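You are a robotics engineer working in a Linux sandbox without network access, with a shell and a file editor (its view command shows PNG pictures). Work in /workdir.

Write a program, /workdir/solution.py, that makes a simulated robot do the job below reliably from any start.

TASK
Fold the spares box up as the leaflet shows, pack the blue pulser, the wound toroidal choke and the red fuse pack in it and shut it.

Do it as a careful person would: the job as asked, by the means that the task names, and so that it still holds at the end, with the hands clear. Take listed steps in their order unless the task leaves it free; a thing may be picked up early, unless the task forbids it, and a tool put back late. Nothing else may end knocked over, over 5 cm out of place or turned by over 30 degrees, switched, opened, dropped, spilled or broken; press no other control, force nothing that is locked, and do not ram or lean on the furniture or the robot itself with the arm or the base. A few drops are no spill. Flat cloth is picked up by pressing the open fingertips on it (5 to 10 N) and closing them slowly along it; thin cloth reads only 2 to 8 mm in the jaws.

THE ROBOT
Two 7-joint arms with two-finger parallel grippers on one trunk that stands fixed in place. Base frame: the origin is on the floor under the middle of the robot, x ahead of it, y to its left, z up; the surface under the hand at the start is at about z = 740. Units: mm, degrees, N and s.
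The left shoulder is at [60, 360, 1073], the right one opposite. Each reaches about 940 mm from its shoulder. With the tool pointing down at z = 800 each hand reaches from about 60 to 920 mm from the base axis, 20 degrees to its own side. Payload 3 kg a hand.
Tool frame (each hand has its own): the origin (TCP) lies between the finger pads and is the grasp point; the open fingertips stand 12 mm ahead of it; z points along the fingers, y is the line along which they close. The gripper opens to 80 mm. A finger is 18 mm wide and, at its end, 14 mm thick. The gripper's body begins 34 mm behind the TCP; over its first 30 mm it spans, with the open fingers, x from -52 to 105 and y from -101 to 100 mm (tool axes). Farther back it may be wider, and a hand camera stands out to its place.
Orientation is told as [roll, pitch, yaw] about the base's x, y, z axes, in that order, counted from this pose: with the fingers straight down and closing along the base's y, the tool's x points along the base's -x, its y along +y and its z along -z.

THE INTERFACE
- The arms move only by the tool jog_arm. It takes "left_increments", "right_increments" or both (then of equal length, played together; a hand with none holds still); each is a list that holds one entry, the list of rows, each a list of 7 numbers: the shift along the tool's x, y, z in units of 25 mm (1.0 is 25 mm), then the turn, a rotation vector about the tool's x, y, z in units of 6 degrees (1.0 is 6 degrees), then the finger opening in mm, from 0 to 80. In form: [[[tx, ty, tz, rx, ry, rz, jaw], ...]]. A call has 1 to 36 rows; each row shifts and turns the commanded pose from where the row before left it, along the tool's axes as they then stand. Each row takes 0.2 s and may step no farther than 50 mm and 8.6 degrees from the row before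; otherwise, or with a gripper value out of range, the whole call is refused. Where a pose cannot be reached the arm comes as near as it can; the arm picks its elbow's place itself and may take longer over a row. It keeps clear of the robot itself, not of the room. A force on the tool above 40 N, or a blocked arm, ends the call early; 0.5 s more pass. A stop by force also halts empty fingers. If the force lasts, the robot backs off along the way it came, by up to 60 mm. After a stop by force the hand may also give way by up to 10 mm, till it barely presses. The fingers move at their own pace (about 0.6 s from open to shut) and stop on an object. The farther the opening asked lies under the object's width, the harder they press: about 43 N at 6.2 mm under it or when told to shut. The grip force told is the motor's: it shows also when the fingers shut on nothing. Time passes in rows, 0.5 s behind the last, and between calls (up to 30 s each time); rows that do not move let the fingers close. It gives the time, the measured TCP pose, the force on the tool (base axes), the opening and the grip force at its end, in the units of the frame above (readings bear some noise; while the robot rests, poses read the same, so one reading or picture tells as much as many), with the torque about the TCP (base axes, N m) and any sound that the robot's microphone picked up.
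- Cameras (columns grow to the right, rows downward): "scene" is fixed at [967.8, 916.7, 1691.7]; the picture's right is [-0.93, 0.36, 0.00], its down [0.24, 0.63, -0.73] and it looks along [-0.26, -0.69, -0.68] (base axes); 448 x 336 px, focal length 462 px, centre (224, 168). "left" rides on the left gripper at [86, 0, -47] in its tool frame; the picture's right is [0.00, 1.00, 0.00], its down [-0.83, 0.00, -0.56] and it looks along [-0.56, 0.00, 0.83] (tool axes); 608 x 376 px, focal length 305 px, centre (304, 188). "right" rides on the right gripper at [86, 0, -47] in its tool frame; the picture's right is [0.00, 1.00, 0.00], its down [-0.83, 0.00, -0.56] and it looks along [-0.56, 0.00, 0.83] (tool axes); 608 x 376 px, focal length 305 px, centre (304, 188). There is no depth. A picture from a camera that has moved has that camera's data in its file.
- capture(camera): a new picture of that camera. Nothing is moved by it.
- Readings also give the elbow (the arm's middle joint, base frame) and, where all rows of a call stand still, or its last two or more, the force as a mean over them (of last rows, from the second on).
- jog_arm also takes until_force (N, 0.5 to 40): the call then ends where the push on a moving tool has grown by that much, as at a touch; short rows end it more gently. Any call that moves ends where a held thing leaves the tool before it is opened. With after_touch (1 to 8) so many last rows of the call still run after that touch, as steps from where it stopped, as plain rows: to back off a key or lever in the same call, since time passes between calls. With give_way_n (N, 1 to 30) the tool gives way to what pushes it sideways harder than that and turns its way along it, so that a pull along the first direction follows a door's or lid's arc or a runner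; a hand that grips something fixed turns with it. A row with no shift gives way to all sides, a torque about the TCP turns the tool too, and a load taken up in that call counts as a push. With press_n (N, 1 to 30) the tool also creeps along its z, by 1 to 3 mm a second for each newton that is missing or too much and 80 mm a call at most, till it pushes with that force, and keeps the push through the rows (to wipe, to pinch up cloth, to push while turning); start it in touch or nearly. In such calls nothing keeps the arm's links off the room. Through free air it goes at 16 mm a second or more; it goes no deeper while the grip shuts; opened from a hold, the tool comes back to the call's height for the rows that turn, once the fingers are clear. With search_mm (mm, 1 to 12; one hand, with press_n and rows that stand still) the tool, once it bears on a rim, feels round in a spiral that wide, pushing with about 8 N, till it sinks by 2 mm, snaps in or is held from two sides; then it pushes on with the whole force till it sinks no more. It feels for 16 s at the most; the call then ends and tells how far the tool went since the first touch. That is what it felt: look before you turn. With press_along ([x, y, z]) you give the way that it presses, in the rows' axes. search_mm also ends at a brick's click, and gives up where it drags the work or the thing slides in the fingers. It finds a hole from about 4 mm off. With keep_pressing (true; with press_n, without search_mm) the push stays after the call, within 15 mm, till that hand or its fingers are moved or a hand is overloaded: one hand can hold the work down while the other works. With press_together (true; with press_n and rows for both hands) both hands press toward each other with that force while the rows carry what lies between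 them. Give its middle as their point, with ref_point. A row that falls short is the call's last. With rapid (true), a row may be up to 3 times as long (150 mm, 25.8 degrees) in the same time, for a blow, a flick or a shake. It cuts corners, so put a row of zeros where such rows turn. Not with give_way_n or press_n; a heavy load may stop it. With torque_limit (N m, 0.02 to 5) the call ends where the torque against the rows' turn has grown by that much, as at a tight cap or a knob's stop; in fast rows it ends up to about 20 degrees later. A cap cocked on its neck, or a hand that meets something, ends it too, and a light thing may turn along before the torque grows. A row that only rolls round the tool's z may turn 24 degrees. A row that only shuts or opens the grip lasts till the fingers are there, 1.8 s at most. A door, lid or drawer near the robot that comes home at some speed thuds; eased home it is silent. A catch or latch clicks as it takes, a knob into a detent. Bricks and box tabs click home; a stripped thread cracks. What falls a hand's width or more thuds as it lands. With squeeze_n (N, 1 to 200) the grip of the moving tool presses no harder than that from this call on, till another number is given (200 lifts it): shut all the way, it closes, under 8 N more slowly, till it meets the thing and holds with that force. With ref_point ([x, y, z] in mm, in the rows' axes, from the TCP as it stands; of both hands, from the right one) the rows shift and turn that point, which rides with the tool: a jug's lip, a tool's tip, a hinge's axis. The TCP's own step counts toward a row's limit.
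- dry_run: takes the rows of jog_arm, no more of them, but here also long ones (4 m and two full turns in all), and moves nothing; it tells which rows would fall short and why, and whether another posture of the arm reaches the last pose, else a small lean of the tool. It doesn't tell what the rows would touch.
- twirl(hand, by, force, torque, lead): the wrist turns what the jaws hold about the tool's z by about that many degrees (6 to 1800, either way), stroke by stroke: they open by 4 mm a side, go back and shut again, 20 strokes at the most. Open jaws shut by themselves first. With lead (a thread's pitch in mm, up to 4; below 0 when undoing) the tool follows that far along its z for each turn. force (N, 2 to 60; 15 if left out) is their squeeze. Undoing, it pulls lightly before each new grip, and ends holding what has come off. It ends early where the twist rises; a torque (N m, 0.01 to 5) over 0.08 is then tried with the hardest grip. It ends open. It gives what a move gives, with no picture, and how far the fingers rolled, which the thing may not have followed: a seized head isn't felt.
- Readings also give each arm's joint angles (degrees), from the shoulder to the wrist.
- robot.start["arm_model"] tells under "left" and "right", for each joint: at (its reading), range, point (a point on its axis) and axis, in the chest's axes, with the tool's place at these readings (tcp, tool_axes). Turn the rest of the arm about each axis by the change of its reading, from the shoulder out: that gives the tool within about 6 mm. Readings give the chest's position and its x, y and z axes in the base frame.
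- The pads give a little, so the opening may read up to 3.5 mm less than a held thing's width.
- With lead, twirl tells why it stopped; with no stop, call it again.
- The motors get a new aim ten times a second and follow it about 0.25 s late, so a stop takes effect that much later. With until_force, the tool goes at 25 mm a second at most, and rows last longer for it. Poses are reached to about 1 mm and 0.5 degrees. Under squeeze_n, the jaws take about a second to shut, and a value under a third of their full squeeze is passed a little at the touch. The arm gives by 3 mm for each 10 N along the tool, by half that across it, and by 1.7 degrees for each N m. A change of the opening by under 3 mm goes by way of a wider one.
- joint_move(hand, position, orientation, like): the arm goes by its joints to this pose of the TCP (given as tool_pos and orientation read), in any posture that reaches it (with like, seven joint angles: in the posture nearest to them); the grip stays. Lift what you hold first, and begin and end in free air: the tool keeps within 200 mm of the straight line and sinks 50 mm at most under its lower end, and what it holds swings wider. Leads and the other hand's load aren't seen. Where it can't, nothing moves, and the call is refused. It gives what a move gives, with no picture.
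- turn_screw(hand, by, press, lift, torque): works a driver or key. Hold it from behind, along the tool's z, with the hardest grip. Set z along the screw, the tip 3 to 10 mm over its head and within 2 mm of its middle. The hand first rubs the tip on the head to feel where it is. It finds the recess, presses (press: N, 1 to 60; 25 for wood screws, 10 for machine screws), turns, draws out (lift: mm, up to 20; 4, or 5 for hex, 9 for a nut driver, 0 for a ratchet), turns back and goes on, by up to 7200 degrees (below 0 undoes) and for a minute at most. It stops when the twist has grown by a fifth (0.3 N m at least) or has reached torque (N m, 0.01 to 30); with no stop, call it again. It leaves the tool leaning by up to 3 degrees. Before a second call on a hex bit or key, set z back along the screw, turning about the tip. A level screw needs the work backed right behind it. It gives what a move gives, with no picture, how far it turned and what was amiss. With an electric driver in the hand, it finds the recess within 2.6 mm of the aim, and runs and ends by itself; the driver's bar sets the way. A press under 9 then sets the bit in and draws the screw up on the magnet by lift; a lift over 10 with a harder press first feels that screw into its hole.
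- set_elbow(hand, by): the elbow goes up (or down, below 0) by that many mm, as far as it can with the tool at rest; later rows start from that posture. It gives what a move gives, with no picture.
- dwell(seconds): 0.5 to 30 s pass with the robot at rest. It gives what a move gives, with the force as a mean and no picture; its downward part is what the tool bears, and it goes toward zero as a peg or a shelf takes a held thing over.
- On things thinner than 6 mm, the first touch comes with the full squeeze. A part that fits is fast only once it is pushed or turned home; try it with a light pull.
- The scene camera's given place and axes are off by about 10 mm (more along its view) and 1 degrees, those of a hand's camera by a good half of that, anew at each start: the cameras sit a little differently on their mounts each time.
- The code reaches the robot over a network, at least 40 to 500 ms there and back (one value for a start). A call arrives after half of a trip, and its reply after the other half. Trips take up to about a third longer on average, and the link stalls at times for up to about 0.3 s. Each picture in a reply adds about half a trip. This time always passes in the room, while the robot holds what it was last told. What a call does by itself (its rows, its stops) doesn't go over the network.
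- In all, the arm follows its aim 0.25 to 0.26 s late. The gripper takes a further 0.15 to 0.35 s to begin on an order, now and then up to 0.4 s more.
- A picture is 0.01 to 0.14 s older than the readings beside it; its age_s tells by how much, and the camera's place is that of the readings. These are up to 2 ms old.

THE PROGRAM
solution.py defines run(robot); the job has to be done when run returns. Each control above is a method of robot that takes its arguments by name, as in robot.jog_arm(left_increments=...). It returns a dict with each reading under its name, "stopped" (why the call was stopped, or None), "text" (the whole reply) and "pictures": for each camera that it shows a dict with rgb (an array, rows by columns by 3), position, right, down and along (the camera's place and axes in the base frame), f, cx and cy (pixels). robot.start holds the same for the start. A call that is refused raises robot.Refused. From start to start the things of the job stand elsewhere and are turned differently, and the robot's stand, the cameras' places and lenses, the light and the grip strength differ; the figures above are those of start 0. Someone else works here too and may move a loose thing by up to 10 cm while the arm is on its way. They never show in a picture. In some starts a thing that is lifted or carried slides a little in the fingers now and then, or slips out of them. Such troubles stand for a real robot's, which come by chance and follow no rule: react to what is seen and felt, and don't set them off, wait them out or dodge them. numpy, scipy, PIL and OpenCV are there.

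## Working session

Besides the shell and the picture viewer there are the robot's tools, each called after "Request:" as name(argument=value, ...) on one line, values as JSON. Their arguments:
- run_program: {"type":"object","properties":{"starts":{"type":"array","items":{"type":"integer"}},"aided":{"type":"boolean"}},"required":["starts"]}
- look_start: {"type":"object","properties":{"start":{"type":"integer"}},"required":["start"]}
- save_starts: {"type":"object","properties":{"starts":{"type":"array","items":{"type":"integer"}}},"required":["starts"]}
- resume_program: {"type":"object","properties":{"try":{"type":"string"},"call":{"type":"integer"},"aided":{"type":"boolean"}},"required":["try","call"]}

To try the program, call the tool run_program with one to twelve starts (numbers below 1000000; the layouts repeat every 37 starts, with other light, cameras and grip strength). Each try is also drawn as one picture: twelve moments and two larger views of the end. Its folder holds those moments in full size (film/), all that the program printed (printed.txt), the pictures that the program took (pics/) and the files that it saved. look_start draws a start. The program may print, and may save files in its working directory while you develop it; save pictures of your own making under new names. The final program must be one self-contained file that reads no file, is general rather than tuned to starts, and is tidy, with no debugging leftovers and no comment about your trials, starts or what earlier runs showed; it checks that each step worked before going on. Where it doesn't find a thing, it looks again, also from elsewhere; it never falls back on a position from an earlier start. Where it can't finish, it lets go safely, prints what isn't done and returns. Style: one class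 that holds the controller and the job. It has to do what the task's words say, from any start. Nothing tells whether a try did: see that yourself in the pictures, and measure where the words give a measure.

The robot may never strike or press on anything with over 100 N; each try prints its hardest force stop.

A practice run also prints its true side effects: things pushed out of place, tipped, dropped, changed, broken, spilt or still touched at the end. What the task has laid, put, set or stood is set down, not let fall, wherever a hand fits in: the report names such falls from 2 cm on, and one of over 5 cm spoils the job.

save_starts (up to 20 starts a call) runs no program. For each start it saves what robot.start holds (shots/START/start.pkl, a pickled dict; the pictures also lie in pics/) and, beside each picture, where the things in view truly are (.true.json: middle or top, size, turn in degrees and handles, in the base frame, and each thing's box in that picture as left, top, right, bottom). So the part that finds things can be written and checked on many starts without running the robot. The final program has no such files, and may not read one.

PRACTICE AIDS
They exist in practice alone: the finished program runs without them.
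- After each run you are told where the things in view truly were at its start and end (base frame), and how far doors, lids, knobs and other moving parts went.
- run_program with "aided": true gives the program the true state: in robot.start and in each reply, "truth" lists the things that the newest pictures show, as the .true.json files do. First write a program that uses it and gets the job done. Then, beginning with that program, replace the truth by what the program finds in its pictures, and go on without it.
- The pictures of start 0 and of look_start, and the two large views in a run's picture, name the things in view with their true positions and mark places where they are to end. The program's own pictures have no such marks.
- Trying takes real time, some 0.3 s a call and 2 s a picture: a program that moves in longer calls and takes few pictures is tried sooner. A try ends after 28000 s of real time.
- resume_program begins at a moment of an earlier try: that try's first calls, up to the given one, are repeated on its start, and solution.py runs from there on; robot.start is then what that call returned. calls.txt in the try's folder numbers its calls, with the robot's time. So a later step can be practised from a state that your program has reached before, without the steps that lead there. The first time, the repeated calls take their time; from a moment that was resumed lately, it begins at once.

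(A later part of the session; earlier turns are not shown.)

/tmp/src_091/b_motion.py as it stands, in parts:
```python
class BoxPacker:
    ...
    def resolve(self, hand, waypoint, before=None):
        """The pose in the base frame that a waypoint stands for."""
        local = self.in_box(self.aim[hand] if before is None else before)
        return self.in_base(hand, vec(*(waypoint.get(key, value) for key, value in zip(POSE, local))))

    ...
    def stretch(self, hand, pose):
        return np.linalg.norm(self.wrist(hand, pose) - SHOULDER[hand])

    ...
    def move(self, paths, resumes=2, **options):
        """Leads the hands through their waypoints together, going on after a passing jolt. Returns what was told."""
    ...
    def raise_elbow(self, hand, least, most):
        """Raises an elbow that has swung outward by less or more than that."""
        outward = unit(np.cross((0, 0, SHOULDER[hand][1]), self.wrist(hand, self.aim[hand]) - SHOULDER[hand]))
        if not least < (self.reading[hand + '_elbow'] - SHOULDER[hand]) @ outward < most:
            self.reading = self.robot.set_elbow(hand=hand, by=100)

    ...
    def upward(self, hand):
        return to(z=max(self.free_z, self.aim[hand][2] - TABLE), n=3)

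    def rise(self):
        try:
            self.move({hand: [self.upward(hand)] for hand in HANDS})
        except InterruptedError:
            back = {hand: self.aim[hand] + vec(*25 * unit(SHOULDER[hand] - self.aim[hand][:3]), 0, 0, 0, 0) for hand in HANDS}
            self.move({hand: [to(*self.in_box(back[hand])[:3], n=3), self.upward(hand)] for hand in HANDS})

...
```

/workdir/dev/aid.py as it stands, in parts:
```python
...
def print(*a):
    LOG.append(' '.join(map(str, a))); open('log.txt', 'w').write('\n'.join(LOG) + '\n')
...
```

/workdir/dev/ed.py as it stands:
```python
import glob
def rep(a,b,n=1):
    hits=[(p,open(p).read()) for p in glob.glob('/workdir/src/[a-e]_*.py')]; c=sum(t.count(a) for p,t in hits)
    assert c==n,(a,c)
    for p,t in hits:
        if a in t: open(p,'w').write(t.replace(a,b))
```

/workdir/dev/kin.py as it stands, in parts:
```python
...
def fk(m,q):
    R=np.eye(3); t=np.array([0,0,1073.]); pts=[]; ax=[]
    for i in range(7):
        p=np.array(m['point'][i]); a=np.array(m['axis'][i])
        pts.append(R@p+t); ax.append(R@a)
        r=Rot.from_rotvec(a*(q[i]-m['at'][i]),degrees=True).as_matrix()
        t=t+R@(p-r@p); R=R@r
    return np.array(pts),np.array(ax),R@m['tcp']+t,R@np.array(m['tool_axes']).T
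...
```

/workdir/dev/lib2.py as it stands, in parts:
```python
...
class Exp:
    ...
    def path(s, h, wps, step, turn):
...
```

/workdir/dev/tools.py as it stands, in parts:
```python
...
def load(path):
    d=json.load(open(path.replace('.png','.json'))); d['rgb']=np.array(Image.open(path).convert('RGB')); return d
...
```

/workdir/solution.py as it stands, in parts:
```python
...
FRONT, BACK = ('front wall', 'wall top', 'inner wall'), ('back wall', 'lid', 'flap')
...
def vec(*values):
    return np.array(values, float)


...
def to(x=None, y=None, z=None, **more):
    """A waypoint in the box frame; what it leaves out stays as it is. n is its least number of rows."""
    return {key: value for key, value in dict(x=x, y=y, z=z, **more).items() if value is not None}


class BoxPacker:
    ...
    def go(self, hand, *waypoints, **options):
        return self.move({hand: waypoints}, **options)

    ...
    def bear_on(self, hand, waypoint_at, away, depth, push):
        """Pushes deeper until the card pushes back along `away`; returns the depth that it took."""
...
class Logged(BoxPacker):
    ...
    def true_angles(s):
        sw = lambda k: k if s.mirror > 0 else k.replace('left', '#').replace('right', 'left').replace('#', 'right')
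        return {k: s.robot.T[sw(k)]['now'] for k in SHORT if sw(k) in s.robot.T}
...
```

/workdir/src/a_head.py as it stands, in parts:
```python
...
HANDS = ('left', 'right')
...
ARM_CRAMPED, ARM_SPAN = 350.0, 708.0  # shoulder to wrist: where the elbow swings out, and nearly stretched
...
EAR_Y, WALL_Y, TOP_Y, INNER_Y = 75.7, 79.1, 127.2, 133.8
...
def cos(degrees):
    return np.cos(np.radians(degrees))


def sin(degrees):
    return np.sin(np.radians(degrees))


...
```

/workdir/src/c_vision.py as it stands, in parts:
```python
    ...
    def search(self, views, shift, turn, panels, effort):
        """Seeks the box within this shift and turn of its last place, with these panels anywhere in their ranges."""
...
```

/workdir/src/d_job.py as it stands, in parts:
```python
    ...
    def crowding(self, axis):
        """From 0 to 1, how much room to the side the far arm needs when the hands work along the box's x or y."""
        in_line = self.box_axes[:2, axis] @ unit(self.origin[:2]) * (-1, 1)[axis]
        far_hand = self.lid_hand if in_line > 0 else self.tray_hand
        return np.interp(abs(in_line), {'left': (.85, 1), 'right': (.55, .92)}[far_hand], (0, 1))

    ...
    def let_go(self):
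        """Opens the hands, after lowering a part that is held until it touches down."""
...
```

```bash
cd /workdir && awk -v a=148 -v b=160 '/^#/{n=substr($1,2)+0} n>=a && n<=b' runs/092_start4/log.txt | cut -c1-190; dev/Q 092_start4 right 145 160; cat dev/kin.py | head -50; cat > /tmp/e.py <<'P'
import re,glob
for d in sorted(glob.glob('/workdir/runs/09[12]*')):
    o=[]
    for l in open(d+'/log.txt'):
        m=re.search(r' er=(-?\d+)',l)
        if m and int(m.group(1))>=3: o.append(f"{l.split()[1][:7]}{l.split()[0]}:{m.group(1)}")
    print(d[-11:],*o)
P
python3 /tmp/e.py
```

```text
#148 station t407 A[-68.6 129.7 130.4] F[-1  0  0] w50 B[ -0.1 -77.  129.6] F[0 0 0] w50 | box=[-1 -1]0t0 er=1
#149 set_elbow left [   8.   25.   24.  117.  -15.   41. -138.]
#150 slide_tray t415 B[   0.5 -106.8   22.8] F[ 0 -1  0] w50 | box=[  0 -31]0t0 WT=80 IW=99 el=2 er=3
#151 rise t416 B[  0.8 -76.3 133. ] F[ 0  1 -1] w50 | box=[ 0 -1]0t0 er=0
#153 fit q0.79 err[-0.4  0.3 -0.4] 
#154 station t425 A[-46.5 282.9 130.5] F[0 0 0] w60 B[ 82.1 -51.2 129.3] F[0 0 0] w40 | box=[0 0]0t0 er=-2
#155 raise_lid t428 A[-48.8 277.4  21.8] F[-2  6  1] w3 B[ 81.  -53.1  32.9] F[ 5 -7 24] w3 | box=[-1  2]0t0 RB=85 FL=91 er=9
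#156 raise_lid t436 A[-46.2  48.7 214. ] F[ 1  0 -2] w3 | box=[-2  3]0t1 RB=89 LID=15 FL=20 el=0
#157 raise_lid t445 A[-46.6 252.4 201.5] F[0 0 0] w60 | box=[-1  4]0t0 RB=86 LID=7 FL=66 el=2
#158 raise_lid t447 B[ 82.1 -51.8  33.6] F[ 0  0 -1] w39 | box=[1 5]0t0
#159 rise t450 B[ 78.2 -53.4 152.3] F[ 0  0 -1] w39 | er=7 flipr=9 // the right forearm leant on something, up to 66 N // stopped in row 5 (right hand): the arm was blocked (forearm on somet
left q[  7.  28.  25. 103. -26.  43. -43.] e[ 267.  300. 1318.] right q[-71.  26. 108. 158. -69.  37.  94.] e[ 171. -446. 1367.]
#160 rise t451 A[-49.2 245.7 202.3] F[0 1 0] w60 B[ 81.6 -58.1 155. ] F[0 0 1] w39 |  // the right forearm leant on something, up to 25 N // stopped in row 3 (right hand): the arm was blocke
left q[  6.  27.  26. 105. -26.  43. -43.] e[ 265.  299. 1322.] right q[-73.  28. 110. 159. -70.  38.  94.] e[ 171. -456. 1369.]
Not done: a hand was stopped, and all that follows it.
145 [  3  24  17 121 -24  26 -52] [ 638 -144  871  271  -12    0    0]
147 [  3  24  17 121 -24  26 -52] [ 638 -144  871  271  -12    0    0]
147 [  3  24  17 121 -24  26 -52] [ 638 -144  871  271  -12    0    0]
148 [ 11   6  37 146  -7  30 -37] [363 -19 870 271   0   0  50]
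150 [ 24  23  21 146 -32  15 -16] [333 -20 763 271   0   0  50]
151 [ 10   2  41 150  -2  29 -38] [333 -20 873 271   0   0  50]
153 [ 10   2  41 150  -2  29 -38] [333 -20 873 271   0   0  50]
153 [ 10   2  41 150  -2  29 -38] [333 -20 873 271   0   0  50]
154 [-10  -9  52 164 -20  11  62] [ 358 -100  869  180  -16    0   40]
155 [ -31   36   61  151 -101   37  118] [356 -99 773 181 -16   0   3]
156 [ -31   36   61  151 -101   37  118] [357 -99 773 181 -16   0   3]
157 [ -31   36   61  151 -101   37  118] [357 -98 772 181 -16   0   3]
158 [ -31   35   62  151 -101   36  118] [ 358 -100  774  181  -16    0   39]
159 [-71  26 108 158 -69  37  94] [356 -97 892 181 -16   0  39]
160 [-73  28 110 159 -70  38  94] [ 351 -100  895  182  -16    0   39]
import numpy as np, pickle
from scipy.spatial.transform import Rotation as Rot
np.set_printoptions(precision=0,suppress=True,linewidth=200)
def fk(m,q):
    R=np.eye(3); t=np.array([0,0,1073.]); pts=[]; ax=[]
    for i in range(7):
        p=np.array(m['point'][i]); a=np.array(m['axis'][i])
        pts.append(R@p+t); ax.append(R@a)
        r=Rot.from_rotvec(a*(q[i]-m['at'][i]),degrees=True).as_matrix()
        t=t+R@(p-r@p); R=R@r
    return np.array(pts),np.array(ax),R@m['tcp']+t,R@np.array(m['tool_axes']).T
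def line(m,q,n=20):
    p,a,t,R=fk(m,q)
    k=[p[3],p[4],p[6]-107*R[:,2],p[6]+40*R[:,2]]
    return np.concatenate([np.linspace(u,v,n) for u,v in zip(k,k[1:])]),p
if __name__=='__main__':
    M,D=pickle.load(open('/workdir/runs/020_start4/d.pkl','rb'))
    for d in D:
        if 'reach' not in d['text']: continue
        a,pa=line(M['left'],d['left_joint angles']); b,pb=line(M['right'],d['right_joint angles'])
        dd=np.linalg.norm(a[:,None]-b,axis=2); i,j=np.unravel_index(dd.argmin(),dd.shape)
        def sw(p):
            u=p[4]-p[0]; n=np.cross([0,0,1],u); return (p[3]-p[0])@n/np.linalg.norm(n)
        print('meet' in d['text'],round(dd.min()),i,j,b[j]-a[i],'elbow off plane',round(sw(pa)),round(sw(pb)),'wr',round(np.linalg.norm(pa[4]-pa[0])),np.array(d['left_joint angles']),np.array(d['right_joint angles']))
/091_start1 fold_pa#25:4 roll_fr#87:4 station#113:5 station#130:3 raise_l#148:3 raise_l#157:3 raise_l#166:4
091_start17 fold_pa#35:4 raise_l#162:3 raise_l#177:4 raise_l#184:3
091_start19 fold_pa#37:3 rise#229:4
091_start20 fold_pa#31:4 station#36:3 station#100:3 travel#156:3 travel#160:3 travel#162:5
091_start24 station#4:3 station#79:3 station#120:3
091_start35 fold_pa#25:4 station#37:4 roll_fr#85:3 hold_an#103:3 bear_on#117:3 hold_an#126:3 fold_pa#131:5 fold_pa#132:3 station#136:3 station#141:6 travel#157:4 travel#250:4 shut_li#271:4
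091_start36 fold_pa#25:4 fold_pa#157:4 station#193:3 travel#210:5 travel#213:3
091_start44 fold_pa#30:5 station#35:4 station#101:4 fold_pa#121:3 station#137:3 shut_li#241:3 shut_li#243:5
/092_start1 fold_pa#24:4 roll_fr#87:4 station#113:5 station#130:3 raise_l#147:3 station#233:3 rise#244:7
092_start10 fold_pa#26:4 station#113:3 fold_pa#130:3 slide_t#136:3 rise#252:6
092_start17
/092_start2 bear_on#11:4 fold_pa#25:5 fold_pa#26:3 hold_an#77:3 roll_fr#87:4 rise#128:4 travel#192:4
092_start20 fold_pa#31:4 station#36:3 station#101:3 travel#159:3
092_start24 station#4:3 fold_pa#29:5 fold_pa#30:3 station#83:4 roll_fr#95:4 station#125:3 travel#196:5 pick#201:3 rise#256:3
/092_start4 fold_pa#28:4 roll_fr#94:3 station#125:3 fold_pa#143:3 slide_t#150:3 raise_l#155:9 rise#159:7
/092_start5 fold_pa#25:4 roll_fr#88:4 station#103:3 station#115:6 slide_t#139:5 shut_li#217:6 shut_li#221:8
/092_start8 fold_pa#41:4
/092_start9 station#4:3 station#76:3 station#117:3 slide_t#144:3 station#178:4 travel#200:4
```

```bash
cd /workdir && cat > dev/wall.py <<'P'
"""wall.py runprefix: least distance of the right elbow from the plane 180 mm behind the leaflet"""
import sys,glob,pickle,re; sys.path.insert(0,'/workdir/dev')
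from kin import *
m=pickle.load(open('/workdir/shots/0/start.pkl','rb'))['arm_model']
for d in sorted(glob.glob(f'/workdir/runs/{sys.argv[1]}*')):
    R=[pickle.loads(r) for r in pickle.load(open(d+'/records.pkl','rb'))]; L=R[-1]['T'].get('leaflet')
    if not L: continue
    name={int(l.split()[0][1:]):l.split()[1][:8] for l in open(d+'/log.txt') if l[0]=='#'}
    a=np.radians(L['yaw']); n=np.array([-np.sin(a),np.cos(a),0]); o={}
    for r in R:
        p=fk(m['right'],r['q']['right'])[0]; g=180-(p[3]-L['centre'])@n; k=name.get(r['n'])
        if k not in o or g<o[k][0]: o[k]=(round(g),r['n'],round(r['q']['right'][3]))
    print(d.split('/')[-1],round(L['yaw']),*[f'{k}#{v[1]}:{v[0]}q{v[2]}' for k,v in sorted(o.items(),key=lambda kv:kv[1])[:4]])
P
python3 dev/wall.py '09[12]'
```

```text
091_start1 179 rise#152:232q155 part#155:232q155 station#156:232q155 fit#141:234q110
091_start17 -129 raise_li#186:504q124 fold_pan#35:525q104 bear_on#31:531q100 lift_edg#34:532q99
091_start19 -173 travel#237:262q142 rise#229:318q149 part#232:318q149 pick#253:351q106
091_start20 174 rise#167:155q138 part#169:155q138 transfer#165:177q137 travel#162:192q134
091_start24 -137 fold_pan#26:464q75 travel#145:466q88 lift_edg#139:467q68 rise#142:469q74
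091_start35 -176 raise_li#145:193q102 station#141:195q104 rise#146:200q102 part#149:200q102
091_start36 -132 travel#210:504q94 pick#217:541q92 fold_pan#25:543q80 part#212:543q94
091_start44 -178 travel#214:168q156 rise#210:188q157 part#213:188q157 pick#219:225q165
092_start1 179 rise#244:136q155 fit#247:136q155 travel#189:163q147 station#233:172q154
092_start10 180 rise#252:146q155 fit#255:146q155 station#241:196q154 travel#156:227q142
092_start17 -129 fold_pan#24:527q104 lift_edg#23:531q99 pick#241:531q121 raise_li#159:533q123
092_start2 -131 travel#192:416q116 pick#246:424q97 fold_pan#25:425q101 part#230:430q100
092_start20 174 travel#238:154q140 rise#166:163q139 part#168:163q139 transfer#164:179q138
092_start24 -137 travel#196:441q111 part#198:454q112 fold_pan#29:460q75 skim_tab#142:464q68
092_start4 176 rise#164:92q160 let_go#161:94q159 raise_li#158:148q151 station#1:208q144
092_start5 -179 shut_lid#224:184q148 travel#197:212q147 rise#135:233q102 part#137:233q102
092_start8 -135 travel#216:482q91 fold_pan#41:500q104 skim_tab#33:506q100 lift_edg#36:506q100
092_start9 -136 travel#200:428q104 raise_li#183:439q131 fold_pan#26:446q77 pick#213:450q103
```

```bash
cd /workdir && cat > /tmp/ed1.py <<'P'
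import sys; sys.path.insert(0,'/workdir/dev')
from ed import rep
rep('''            if resumes and 'the other arm' in text:
                for hand in HANDS:
                    self.raise_elbow(hand, -30, 400)
''','''            if resumes and re.search('the other arm|arm on something outside', text):
                for hand in HANDS:
                    self.raise_elbow(hand, -30, 400 if 'the other arm' in text else 40)
''')
rep('''    def rise(self):
        try:
            self.move({hand: [self.upward(hand)] for hand in HANDS})
''','''    def rise(self):
        """Lifts both hands clear. One that leans toward its shoulder from close by comes upright on the way."""
        tops = {hand: self.upward(hand) for hand in HANDS}
        for hand, top in tops.items():
            leaning, upright = (self.stretch(hand, self.resolve(hand, waypoint)) for waypoint in (top, dict(top, lx=0, ly=0)))
            if leaning < ARM_CRAMPED:
                self.raise_elbow(hand, -130, 60)
            if leaning < min(upright, ARM_CRAMPED):
                top.update(lx=0, ly=0)
        try:
            self.move({hand: [top] for hand, top in tops.items()})
''')
rep("ly=-16 - 12 * room, jaw=40)})","ly=-16 - 12 * room + 14 * self.crowding(1), jaw=40)})")
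rep('''            self.let_go()
            self.rise()
''','''            with contextlib.suppress(InterruptedError, self.robot.Refused):
                self.let_go()
                self.rise()
''') if 0 else None
rep('''and all that follows it.')
            self.let_go()
            self.rise()
''','''and all that follows it.')
            with contextlib.suppress(InterruptedError, self.robot.Refused):
                self.let_go()
                self.rise()
''')
P
python3 /tmp/ed1.py; grep -n -B1 -A12 'roll_front' runs/092_start1/log.txt | cut -c1-170 | tail -22
```

```text
78:#83 roll_front t232 A[ 0.6 78.  46.9] F[-1  1  9] w60 | LS=89 RS=88 LB=84 RB=84
79:#84 roll_front t236 B[ 21.9 -70.1  14.6] F[0 0 3] w36 | box=[ 0 -7]-1t0 RS=90 LF=90 RF=90 LB=77 RB=76 FW=88 WT=9 IW=131
80:#85 roll_front t238 B[ 23.  -74.3  10.9] F[ 0 -5  0] w18 | box=[ 1 -3]-0t0 LB=81 RB=81 FW=91 WT=38
81:#86 roll_front t240 B[ 22.8 -76.1  10.6] F[ 0 -4  0] w10 | box=[ 1 -2]-0t0 LS=91 LB=84 RB=84 WT=58 IW=122
82:#87 roll_front t241 B[ 21.7 -76.5  10.8] F[ 1 -5 -1] w9 | box=[ 0 -1]-0t1 LB=86 WT=60 IW=120 er=4
83:#88 roll_front t243 A[-19.8 113.7  80.3] F[-1  1  1] w61 | box=[-1  0]-0t0
84:#89 roll_front t244 B[ 21.9 -75.    9.2] F[ 3 -1 10] w9 | box=[0 1]-0t0
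85:#90 roll_front t247 B[ 21.3 -74.2   5.4] F[ 8 -3 26] w11 | LS=89 WT=81 IW=98 // heard: click, click
86:#91 roll_front t249 B[ 21.  -74.    5.4] F[-1  0  9] w9 | box=[0 2]-0t1
87:#92 roll_front t251 B[ 23.  -76.3   9.7] F[ 0  0 -1] w71 | box=[ 1 -1]-0t0
88-#93 rise t253 A[-19.6 115.2 131.4] F[1 1 0] w61 B[ 22.  -75.9 130.4] F[0 0 0] w71 | 
89-#95 fit q0.77 err[-0.1 -0.2 -0.1] 
90-#96 station t258 A[-68.6 129.8 131.5] F[0 1 1] w50 B[ -1.3 -75.7 130.3] F[-1  0  0] w50 | box=[0 0]0t0
91-#97 slide_tray t265 B[   1.2 -175.1   22.9] F[ 0  0 -1] w50 | box=[  0 -99]0t0 WT=78 IW=101
92-#98 rise t266 B[  2.7 -75.5 132.3] F[0 0 0] w50 | box=[0 1]0t0 er=2
93-#100 fit q0.77 err[-1.2 -0.2  0. ] 
94-#101 station t274 A[-15.3 311.6 129.7] F[0 0 0] w0 B[ 39.7 170.9 131.2] F[0 0 0] w60 | box=[0 1]-0t0 el=6
95-#102 hold_and_reach t277 A[-15.3 310.3  10.8] F[0 0 1] w0 B[ 39.4 173.2   3. ] F[ 3 -6 17] w60 | 
96-#103 fold_panel t280 A[-14.2 330.1   4.1] F[ 0  1 -1] w0 | el=4
97-#104 bear_on t282 A[-18.5 322.8   5.1] F[ 0 10  0] w0 | box=[2 0]1t0
98-#105 bear_on t284 A[-19.7 321.2   5.9] F[-3 14  1] w0 | box=[ 3 -1]1t0 FL=2
99-#106 lift_edge t286 A[-19.6 311.4  29.9] F[-3  6  2] w0 | FL=41 el=6
```

```bash
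cd /workdir && cat > /tmp/x1.py <<'P'
h=s.tray_hand
def show(t):
    s.robot.capture(camera=s.lid_hand); T=s.true_angles(); print(t,[round(T[k],1) for k in FRONT],s.robot.T['spares box']['tilt'])
show('begin')
for y,F in ((-66,12),(-66,28),(-74,30)):
    s.go(h,to(0,y,70,az=0,lx=0,ly=0,jaw=0,n=5),to(z=56,n=3))
    s.bear_on(h,lambda d:to(z=52-d),vec(0,0,1),F/2.6,F); show(f'pressed {y} {F}')
    s.go(h,to(z=70,n=4)); show('released')
s.robot.dwell(seconds=30); show('later')
s.go(h,to(0,-20,80,az=90,jaw=70,n=5)); s.robot.capture(camera=h)
print({k:v for k,v in s.robot.T['wall top'].items()})
P
dev/X /tmp/x1.py Logged 092_start1/ 95 2>&1 | tail -2; tail -c 300 solution.py | head -c 100
```

```text
  File "<stdin>", line 5, in <module>
IndexError: list index out of range
(s):
        s.origin, s.yaw, _ = s.true_pose(); s.first_origin = s.origin
        s.share_work()
  
```

Request:
resume_program(try="092_start1", call=95, aided=true)

```text
start 1: the program ran to its end; ended at 253 s after 0 calls; force stops 0; side effects: none; picture: runs/093_start1/film.png
truly, at the start (base frame, mm): spares box middle [553.0, 31.0, 741.0], turned -91.0 degrees; blue pulser middle [772.0, -183.0, 750.0], turned 91.0 degrees; spares box inside top [555.0, 31.0, 743.0], turned -91.0 degrees; wound toroidal choke middle [447.0, -240.0, 750.0], turned -167.0 degrees; red fuse pack middle [642.0, -201.0, 750.0], turned 151.0 degrees; leaflet middle [589.0, -381.0, 873.0], turned 179.0 degrees; spares box left back ear middle [658.0, 134.0, 741.0], turned to 0.0 degrees (shut 90.0, open 0.0); spares box left side middle [555.0, 136.0, 741.0], turned to -0.0 degrees (shut 90.0, open 0.0); spares box back wall middle [656.0, 29.0, 741.0], turned to -0.0 degrees (shut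 90.0, open 0.0); spares box left lid wing middle [759.0, 122.0, 741.0], turned to 0.0 degrees (shut 90.0, open 0.0); spares box lid middle [754.0, 27.0, 741.0], turned to 0.0 degrees (shut 90.0, open 0.0); spares box left front ear middle [450.0, 138.0, 741.0], turned to -0.0 degrees (shut 90.0, open 0.0); spares box front wall middle [450.0, 33.0, 741.0], turned to -0.0 degrees (shut 90.0, open 0.0); spares box right back ear middle [654.0, -77.0, 741.0], turned to 0.0 degrees (shut 90.0, open 0.0); spares box wall top middle [422.0, 33.0, 741.0], turned to -0.0 degrees (shut 90.0, open 0.0); spares box right side middle [551.0, -75.0, 741.0], turned to 0.0 degrees (shut 90.0, open 0.0)
truly, at the end (base frame, mm): spares box middle [567.0, 29.0, 742.0], turned -90.0 degrees; blue pulser middle [772.0, -183.0, 750.0], turned 91.0 degrees; spares box inside top [569.0, 29.0, 743.0], turned -90.0 degrees; red fuse pack middle [642.0, -201.0, 750.0], turned 151.0 degrees; spares box wall top middle [491.0, 29.0, 790.0], turned to 80.2 degrees (shut 90.0, open 0.0); spares box inner wall middle [495.0, 29.0, 767.0], turned to 98.8 degrees (shut 90.0, open 0.0); spares box front wall middle [488.0, 29.0, 766.0], turned to 89.5 degrees (shut 90.0, open 0.0); spares box right front ear middle [491.0, -23.0, 766.0], turned to 89.6 degrees (shut 90.0, open 0.0); spares box left back ear middle [645.0, 84.0, 766.0], turned to 85.0 degrees (shut 90.0, open 0.0); spares box back wall middle [670.0, 29.0, 742.0], turned to -0.1 degrees (shut 90.0, open 0.0); spares box right back ear middle [645.0, -26.0, 766.0], turned to 85.0 degrees (shut 90.0, open 0.0); spares box right side middle [567.0, -53.0, 766.0], turned to 89.6 degrees (shut 90.0, open 0.0); spares box lid middle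 [768.0, 28.0, 742.0], turned to 0.1 degrees (shut 90.0, open 0.0); spares box left side middle [567.0, 111.0, 766.0], turned to 89.3 degrees (shut 90.0, open 0.0); spares box left lid wing middle [772.0, 124.0, 742.0], turned to 0.4 degrees (shut 90.0, open 0.0); spares box right lid wing middle [771.0, -67.0, 742.0], turned to 0.1 degrees (shut 90.0, open 0.0)
truly, parts that move: spares box left back ear turns from 90 (shut) to 0 (open) degrees: 0 at the start, -54.9 to 92.6 on the way, 85 at the end; spares box left side turns from 90 (shut) to 0 (open) degrees: -0 at the start, -0 to 153.8 on the way, 89.3 at the end; spares box back wall turns from 90 (shut) to 0 (open) degrees: -0 at the start, -1.2 to 0.7 on the way, -0.1 at the end; spares box left lid wing turns from 90 (shut) to 0 (open) degrees: 0 at the start, 0 to 0.4 on the way, 0.4 at the end; spares box lid turns from 90 (shut) to 0 (open) degrees: 0 at the start, -0.8 to 0.3 on the way, 0.1 at the end; spares box left front ear turns from 90 (shut) to 0 (open) degrees: -0 at the start, -54.9 to 91.3 on the way, 89.6 at the end; spares box front wall turns from 90 (shut) to 0 (open) degrees: -0 at the start, -0.2 to 90.6 on the way, 89.5 at the end; spares box right back ear turns from 90 (shut) to 0 (open) degrees: 0 at the start, -58.6 to 91.3 on the way, 85 at the end
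```

```bash
cd /workdir && cut -c1-300 runs/093*/log.txt
```

```text
cut: 'runs/093*/log.txt': No such file or directory
```

```bash
cd /workdir && sed -i "s#f=glob.glob(f'/workdir/runs/{a\[2\]}\*/\*\*/records.pkl',recursive=True)\[0\]#f=sorted(glob.glob(f'/workdir/runs/{a[2]}*/records.pkl'),key=len)[0]#" dev/mk && sed -i 's#/workdir/runs/$1\*/log.txt#$(ls -d /workdir/runs/$1* | head -1)/log.txt#' dev/G && sed -i "s#glob.glob(f'/workdir/runs/{sys.argv\[1\]}\*/records.pkl')\[0\]#min(glob.glob(f'/workdir/runs/{sys.argv[1]}*/records.pkl'),key=len)#" dev/Q && dev/X /tmp/x1.py Logged 092_start1 95 2>&1 | tail -2; tail -c 100 solution.py
```

```text
op'].items()})\n", dict(globals(), s=s))
    except Exception: print(traceback.format_exc()[-600:])
```

Request:
resume_program(try="092_start1", call=95, aided=true)

```text
start 1: the program ran to its end; ended at 313 s after 24 calls; force stops 0; side effects: none; picture: runs/094_start1/film.png
truly, at the start (base frame, mm): spares box middle [553.0, 31.0, 741.0], turned -91.0 degrees; blue pulser middle [772.0, -183.0, 750.0], turned 91.0 degrees; spares box inside top [555.0, 31.0, 743.0], turned -91.0 degrees; wound toroidal choke middle [447.0, -240.0, 750.0], turned -167.0 degrees; red fuse pack middle [642.0, -201.0, 750.0], turned 151.0 degrees; leaflet middle [589.0, -381.0, 873.0], turned 179.0 degrees; spares box left back ear middle [658.0, 134.0, 741.0], turned to 0.0 degrees (shut 90.0, open 0.0); spares box left side middle [555.0, 136.0, 741.0], turned to -0.0 degrees (shut 90.0, open 0.0); spares box back wall middle [656.0, 29.0, 741.0], turned to -0.0 degrees (shut 90.0, open 0.0); spares box left lid wing middle [759.0, 122.0, 741.0], turned to 0.0 degrees (shut 90.0, open 0.0); spares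 box lid middle [754.0, 27.0, 741.0], turned to 0.0 degrees (shut 90.0, open 0.0); spares box left front ear middle [450.0, 138.0, 741.0], turned to -0.0 degrees (shut 90.0, open 0.0); spares box front wall middle [450.0, 33.0, 741.0], turned to -0.0 degrees (shut 90.0, open 0.0); spares box right back ear middle [654.0, -77.0, 741.0], turned to 0.0 degrees (shut 90.0, open 0.0); spares box wall top middle [422.0, 33.0, 741.0], turned to -0.0 degrees (shut 90.0, open 0.0); spares box right side middle [551.0, -75.0, 741.0], turned to 0.0 degrees (shut 90.0, open 0.0)
truly, at the end (base frame, mm): spares box middle [567.0, 30.0, 741.0], turned -90.0 degrees; blue pulser middle [772.0, -183.0, 750.0], turned 91.0 degrees; spares box inside top [569.0, 30.0, 743.0], turned -90.0 degrees; wound toroidal choke middle [447.0, -240.0, 750.0], turned -167.0 degrees; red fuse pack middle [642.0, -201.0, 750.0], turned 151.0 degrees; spares box wall top middle [491.0, 30.0, 790.0], turned to 88.6 degrees (shut 90.0, open 0.0); spares box inner wall middle [495.0, 30.0, 766.0], turned to 90.6 degrees (shut 90.0, open 0.0); spares box left front ear middle [491.0, 82.0, 766.0], turned to 89.6 degrees (shut 90.0, open 0.0); spares box right front ear middle [491.0, -23.0, 766.0], turned to 89.6 degrees (shut 90.0, open 0.0); spares box right side middle [567.0, -52.0, 766.0], turned to 89.6 degrees (shut 90.0, open 0.0); spares box left side middle [567.0, 111.0, 766.0], turned to 89.3 degrees (shut 90.0, open 0.0); spares box left back ear middle [645.0, 84.0, 766.0], turned to 85.0 degrees (shut 90.0, open 0.0); spares box right back ear middle [645.0, -25.0, 766.0], turned to 84.9 degrees (shut 90.0, open 0.0); spares box back wall middle [670.0, 29.0, 741.0], turned to -0.0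 degrees (shut 90.0, open 0.0); spares box lid middle [768.0, 29.0, 742.0], turned to 0.0 degrees (shut 90.0, open 0.0); spares box left lid wing middle [772.0, 124.0, 742.0], turned to 0.4 degrees (shut 90.0, open 0.0)
truly, parts that move: spares box left back ear turns from 90 (shut) to 0 (open) degrees: 0 at the start, 0 to 85 on the way, 85 at the end; spares box left side turns from 90 (shut) to 0 (open) degrees: -0 at the start, -0 to 89.3 on the way, 89.3 at the end; spares box back wall turns from 90 (shut) to 0 (open) degrees: -0 at the start, -0.1 to -0 on the way, -0 at the end; spares box left lid wing turns from 90 (shut) to 0 (open) degrees: 0 at the start, 0 to 0.4 on the way, 0.4 at the end; spares box lid turns from 90 (shut) to 0 (open) degrees: 0 at the start, 0 to 0.1 on the way, 0 at the end; spares box left front ear turns from 90 (shut) to 0 (open) degrees: -0 at the start, -0 to 90.1 on the way, 89.6 at the end; spares box front wall turns from 90 (shut) to 0 (open) degrees: -0 at the start, -0 to 90.6 on the way, 89.4 at the end; spares box right back ear turns from 90 (shut) to 0 (open) degrees: 0 at the start, 0 to 85 on the way, 84.9 at the end
```

```bash
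cd /workdir && cut -c1-400 runs/094*/log.txt
```

```text
begin [89.5, 80.2, 98.8] 0
#97 <module> t256 B[  0.7 -66.9  56.4] F[1 0 0] w0 | box=[0 0]0t0 LS=89 RS=90 LF=90 RF=90 LB=85 RB=85 FW=90 WT=80 IW=99 el=3 er=4
#98 bear_on t257 B[ -0.4 -65.3  50.8] F[ 3 -1  8] w0 | box=[-1  0]0t0
#99 bear_on t259 B[ -0.4 -64.6  50.1] F[ 2 -1 12] w0 | 
pressed -66 12 [90.3, 80.3, 98.8] 0
#101 <module> t261 B[ -0.1 -65.8  69.8] F[0 0 0] w0 | 
released [89.5, 80.3, 98.8] 0
#103 <module> t263 B[ -1.1 -66.5  55.2] F[0 0 0] w0 | 
#104 bear_on t265 B[ -0.3 -64.7  49.6] F[ 5 -3 19] w0 | 
#105 bear_on t267 B[ -0.4 -64.6  49.5] F[ 5 -2 23] w0 | 
#106 bear_on t269 B[ -0.5 -64.4  49.3] F[ 7 -4 27] w0 | 
pressed -66 28 [90.5, 81.0, 98.8] 0
#108 <module> t270 B[  0.7 -66.2  69.6] F[0 0 0] w0 | box=[0 0]0t0
released [89.5, 80.5, 98.5] 0
#110 <module> t273 B[ -0.7 -73.7  55.4] F[0 0 0] w0 | 
#111 bear_on t274 B[ -0.5 -72.6  51.2] F[ 7 -4 24] w0 | WT=86 IW=95
#112 bear_on t276 B[ -0.6 -72.3  50.8] F[ 8 -6 30] w0 | box=[-1  0]0t0 WT=90 IW=91
pressed -74 30 [90.6, 89.8, 90.6] 0
#114 <module> t278 B[ -0.7 -74.2  70.6] F[0 0 0] w0 | 
released [89.4, 88.6, 90.6] 0
later [89.4, 88.6, 90.6] 0
#118 <module> t313 B[ -0.6 -20.4  79.4] F[ 1 -1  0] w70 | 
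{'name': 'spares box wall top', 'centre': [491.0, 30.0, 790.0], 'moves': 'turns', 'axis': [0.0, 1.0, 0.0], 'pivot': [487.0, 30.0, 789.0], 'now': 88.6, 'shut_open': [90.0, 0.0]}
```

```bash
cd /workdir && cat > /tmp/ed1.py <<'P'
import sys; sys.path.insert(0,'/workdir/dev')
from ed import rep
rep('''        self.go(hand, to(z=9, n=2), to(jaw=70, n=4))
''','''        self.go(hand, to(z=9, n=2), to(jaw=70, n=4))
        if 'click' in told:  # a last press on its top sets the double wall square
            self.go(hand, to(z=62, n=3), to(jaw=0, n=5), to(y=1 - EAR_Y, z=55, n=2))
            self.bear_on(hand, lambda depth: to(z=52 - depth), vec(0, 0, 1), 11, 32)
''')
P
python3 /tmp/ed1.py && dev/mk 's.run(); s.robot.dwell(seconds=30); s.rise()' Logged
```

```text
(no output)
```

Request:
run_program(starts=[4,37,49,51,53,55,58,60,63,65,67,70], aided=true)

```text
start 4: the program ran to its end; ended at 611 s after 248 calls; force stops 1, the hardest at 40 N; side effects: pressed on wallx+ with the arm or base; picture: runs/095_start4/film.png
truly, at the start (base frame, mm): spares box middle [505.0, -14.0, 741.0], turned -90.0 degrees; blue pulser middle [556.0, -195.0, 750.0], turned -71.0 degrees; spares box inside top [507.0, -14.0, 743.0], turned -90.0 degrees; wound toroidal choke middle [652.0, -195.0, 750.0], turned 15.0 degrees; red fuse pack middle [365.0, -227.0, 750.0], turned -136.0 degrees; leaflet middle [515.0, -393.0, 873.0], turned 176.0 degrees; spares box left side middle [506.0, 92.0, 741.0], turned to 0.0 degrees (shut 90.0, open 0.0); spares box front wall middle [402.0, -13.0, 741.0], turned to -0.0 degrees (shut 90.0, open 0.0); spares box left front ear middle [401.0, 92.0, 741.0], turned to -0.0 degrees (shut 90.0, open 0.0); spares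 box wall top middle [375.0, -13.0, 741.0], turned to -0.0 degrees (shut 90.0, open 0.0); spares box back wall middle [609.0, -15.0, 741.0], turned to -0.0 degrees (shut 90.0, open 0.0); spares box left back ear middle [609.0, 91.0, 741.0], turned to 0.0 degrees (shut 90.0, open 0.0); spares box inner wall middle [348.0, -13.0, 741.0], turned to 0.0 degrees (shut 90.0, open 0.0); spares box right side middle [505.0, -120.0, 741.0], turned to 0.0 degrees (shut 90.0, open 0.0); spares box right front ear middle [400.0, -119.0, 741.0], turned to -0.0 degrees (shut 90.0, open 0.0); spares box right back ear middle [607.0, -120.0, 741.0], turned to 0.0 degrees (shut 90.0, open 0.0)
truly, at the end (base frame, mm): spares box middle [418.0, -22.0, 741.0], turned -88.0 degrees; blue pulser middle [394.0, -44.0, 753.0], turned -178.0 degrees; spares box inside top [419.0, -22.0, 743.0], turned -88.0 degrees; wound toroidal choke middle [458.0, -47.0, 753.0], turned -87.0 degrees; red fuse pack middle [365.0, -227.0, 750.0], turned -136.0 degrees; spares box right side middle [421.0, -104.0, 766.0], turned to 89.7 degrees (shut 90.0, open 0.0); spares box wall top middle [342.0, -25.0, 790.0], turned to 84.4 degrees (shut 90.0, open 0.0); spares box right back ear middle [498.0, -74.0, 766.0], turned to 83.5 degrees (shut 90.0, open 0.0); leaflet middle [515.0, -393.0, 873.0], turned 176.0 degrees; spares box inner wall middle [345.0, -25.0, 766.0], turned to 94.7 degrees (shut 90.0, open 0.0); spares box front wall middle [338.0, -25.0, 766.0], turned to 89.4 degrees (shut 90.0, open 0.0); spares box right lid wing middle [604.0, -89.0, 813.0], turned to 98.5 degrees (shut 90.0, open 0.0); spares box back wall middle [518.0, -18.0, 752.0], turned to 26.6 degrees (shut 90.0, open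 0.0); spares box left back ear middle [494.0, 35.0, 765.0], turned to 84.8 degrees (shut 90.0, open 0.0); spares box left side middle [414.0, 59.0, 766.0], turned to 90.3 degrees (shut 90.0, open 0.0); spares box lid middle [606.0, -15.0, 796.0], turned to -0.3 degrees (shut 90.0, open 0.0)
truly, parts that move: spares box left side turns from 90 (shut) to 0 (open) degrees: 0 at the start, 0 to 154.2 on the way, 90.3 at the end; spares box front wall turns from 90 (shut) to 0 (open) degrees: -0 at the start, -0.2 to 90.7 on the way, 89.4 at the end; spares box left front ear turns from 90 (shut) to 0 (open) degrees: -0 at the start, -56.2 to 90.1 on the way, 89.6 at the end; spares box wall top turns from 90 (shut) to 0 (open) degrees: -0 at the start, -0 to 90.1 on the way, 84.4 at the end; spares box back wall turns from 90 (shut) to 0 (open) degrees: -0 at the start, -1.6 to 26.6 on the way, 26.6 at the end; spares box left back ear turns from 90 (shut) to 0 (open) degrees: 0 at the start, -56.2 to 92.6 on the way, 84.8 at the end; spares box inner wall turns from 90 (shut) to 0 (open) degrees: 0 at the start, 0 to 131.4 on the way, 94.7 at the end; spares box right side turns from 90 (shut) to 0 (open) degrees: 0 at the start, 0 to 154.1 on the way, 89.7 at the end

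start 37: the program ran to its end; ended at 748 s after 269 calls; force stops 3, the hardest at 40 N; side effects: none; picture: runs/095_start37/film.png
truly, at the start (base frame, mm): spares box middle [618.0, 92.0, 741.0], turned -38.0 degrees; blue pulser middle [853.0, 109.0, 750.0], turned -40.0 degrees; spares box inside top [619.0, 94.0, 743.0], turned -38.0 degrees; wound toroidal choke middle [607.0, -269.0, 750.0], turned 133.0 degrees; red fuse pack middle [693.0, -104.0, 750.0], turned -79.0 degrees; spares box left side middle [535.0, 158.0, 741.0], turned to 0.0 degrees (shut 90.0, open 0.0); spares box left back ear middle [599.0, 238.0, 741.0], turned to 0.0 degrees (shut 90.0, open 0.0); spares box back wall middle [682.0, 173.0, 741.0], turned to -0.0 degrees (shut 90.0, open 0.0); spares box left front ear middle [470.0, 75.0, 741.0], turned to -0.0 degrees (shut 90.0, open 0.0); spares box inner wall middle [520.0, -31.0, 741.0], turned to 0.0 degrees (shut 90.0, open 0.0); spares box left lid wing middle [670.0, 312.0, 741.0], turned to 0.0 degrees (shut 90.0, open 0.0); spares box right front ear middle [635.0, -56.0, 741.0], turned to -0.0 degrees (shut 90.0, open 0.0); spares box wall top middle [537.0, -10.0, 741.0], turned to -0.0 degrees (shut 90.0, open 0.0); spares box front wall middle [554.0, 11.0, 741.0], turned to -0.0 degrees (shut 90.0, open 0.0); spares box lid middle [743.0, 250.0, 741.0], turned to 0.0 degrees (shut 90.0, open 0.0); spares box right side middle [701.0, 27.0, 741.0], turned to 0.0 degrees (shut 90.0, open 0.0)
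truly, at the end (base frame, mm): spares box lid middle [555.0, -3.0, 789.0], turned to 92.7 degrees (shut 90.0, open 0.0); spares box wall top middle [501.0, -67.0, 790.0], turned to 82.1 degrees (shut 90.0, open 0.0); spares box left lid wing middle [496.0, 42.0, 771.0], turned to 98.3 degrees (shut 90.0, open 0.0); spares box lid flap middle [507.0, -61.0, 770.0], turned to 87.0 degrees (shut 90.0, open 0.0); spares box front wall middle [499.0, -69.0, 766.0], turned to 89.5 degrees (shut 90.0, open 0.0); spares box inner wall middle [504.0, -64.0, 767.0], turned to 96.9 degrees (shut 90.0, open 0.0); spares box left side middle [487.0, 44.0, 766.0], turned to 89.2 degrees (shut 90.0, open 0.0); spares box right lid wing middle [610.0, -53.0, 771.0], turned to 98.7 degrees (shut 90.0, open 0.0); spares box right side middle [613.0, -61.0, 766.0], turned to 89.9 degrees (shut 90.0, open 0.0); leaflet middle [919.0, -151.0, 873.0], turned -129.0 degrees
truly, parts that move: spares box left side turns from 90 (shut) to 0 (open) degrees: 0 at the start, 0 to 150.5 on the way, 89.2 at the end; spares box left back ear turns from 90 (shut) to 0 (open) degrees: 0 at the start, -42.7 to 93.5 on the way, 89.5 at the end; spares box back wall turns from 90 (shut) to 0 (open) degrees: -0 at the start, -0.8 to 90.5 on the way, 87.4 at the end; spares box left front ear turns from 90 (shut) to 0 (open) degrees: -0 at the start, -42.7 to 92.7 on the way, 89.6 at the end; spares box inner wall turns from 90 (shut) to 0 (open) degrees: 0 at the start, 0 to 132.2 on the way, 96.9 at the end; spares box left lid wing turns from 90 (shut) to 0 (open) degrees: 0 at the start, -0.1 to 170.5 on the way, 98.3 at the end; spares box right front ear turns from 90 (shut) to 0 (open) degrees: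 -0 at the start, -32.3 to 91.6 on the way, 89.6 at the end; spares box wall top turns from 90 (shut) to 0 (open) degrees: -0 at the start, -0 to 87.8 on the way, 82.1 at the end

start 49: the program ran to its end; ended at 702 s after 263 calls; force stops 1, the hardest at 40 N; side effects: none; picture: runs/095_start49/film.png
truly, at the start (base frame, mm): spares box middle [555.0, 99.0, 741.0], turned -55.0 degrees; blue pulser middle [818.0, 70.0, 750.0], turned 123.0 degrees; spares box inside top [556.0, 100.0, 743.0], turned -55.0 degrees; wound toroidal choke middle [602.0, -198.0, 750.0], turned -139.0 degrees; red fuse pack middle [644.0, -85.0, 750.0], turned 158.0 degrees; spares box left back ear middle [579.0, 244.0, 741.0], turned to 0.0 degrees (shut 90.0, open 0.0); spares box left lid wing middle [668.0, 293.0, 741.0], turned to 0.0 degrees (shut 90.0, open 0.0); spares box left side middle [494.0, 185.0, 741.0], turned to -0.0 degrees (shut 90.0, open 0.0); spares box back wall middle [640.0, 157.0, 741.0], turned to -0.0 degrees (shut 90.0, open 0.0); spares box lid middle [720.0, 213.0, 741.0], turned to 0.0 degrees (shut 90.0, open 0.0); spares box right front ear middle [529.0, -48.0, 741.0], turned to -0.0 degrees (shut 90.0, open 0.0); spares box lid flap middle [797.0, 267.0, 741.0], turned to 0.0 degrees (shut 90.0, open 0.0); spares box left front ear middle [408.0, 125.0, 741.0], turned to -0.0 degrees (shut 90.0, open 0.0); leaflet middle [851.0, -177.0, 873.0], turned -129.0 degrees; spares box right back ear middle [699.0, 70.0, 741.0], turned to 0.0 degrees (shut 90.0, open 0.0); spares box right lid wing middle [777.0, 137.0, 741.0], turned to 0.0 degrees (shut 90.0, open 0.0)
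truly, at the end (base frame, mm): spares box middle [516.0, 58.0, 741.0], turned -54.0 degrees; spares box lid middle [522.0, 62.0, 790.0], turned to 92.4 degrees (shut 90.0, open 0.0); spares box wall top middle [455.0, 13.0, 790.0], turned to 83.3 degrees (shut 90.0, open 0.0); spares box left lid wing middle [476.0, 120.0, 772.0], turned to 98.9 degrees (shut 90.0, open 0.0); spares box lid flap middle [461.0, 18.0, 770.0], turned to 87.2 degrees (shut 90.0, open 0.0); spares box front wall middle [452.0, 11.0, 766.0], turned to 89.4 degrees (shut 90.0, open 0.0); spares box inner wall middle [458.0, 16.0, 767.0], turned to 95.8 degrees (shut 90.0, open 0.0); spares box left side middle [469.0, 124.0, 766.0], turned to 89.4 degrees (shut 90.0, open 0.0); spares box right lid wing middle [563.0, 0.0, 771.0], turned to 98.6 degrees (shut 90.0, open 0.0); spares box back wall middle [581.0, 105.0, 766.0], turned to 87.4 degrees (shut 90.0, open 0.0); spares box right side middle [564.0, -8.0, 766.0], turned to 90.2 degrees (shut 90.0, open 0.0)
truly, parts that move: spares box left back ear turns from 90 (shut) to 0 (open) degrees: 0 at the start, -53.1 to 93 on the way, 89.4 at the end; spares box left lid wing turns from 90 (shut) to 0 (open) degrees: 0 at the start, 0 to 168.4 on the way, 98.9 at the end; spares box left side turns from 90 (shut) to 0 (open) degrees: -0 at the start, -0 to 153.3 on the way, 89.4 at the end; spares box back wall turns from 90 (shut) to 0 (open) degrees: -0 at the start, -1 to 90.5 on the way, 87.4 at the end; spares box lid turns from 90 (shut) to 0 (open) degrees: 0 at the start, -1 to 92.4 on the way, 92.4 at the end; spares box right front ear turns from 90 (shut) to 0 (open) degrees: -0 at the start, -51.9 to 90.2 on the way, 89.6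 at the end; spares box lid flap turns from 90 (shut) to 0 (open) degrees: 0 at the start, 0 to 128.8 on the way, 87.2 at the end; spares box left front ear turns from 90 (shut) to 0 (open) degrees: -0 at the start, -53.2 to 90.2 on the way, 89.6 at the end

start 51: the program ran to its end; ended at 794 s after 344 calls; force stops 1, the hardest at 40 N; side effects: pressed on wallx+ with the arm or base; picture: runs/095_start51/film.png
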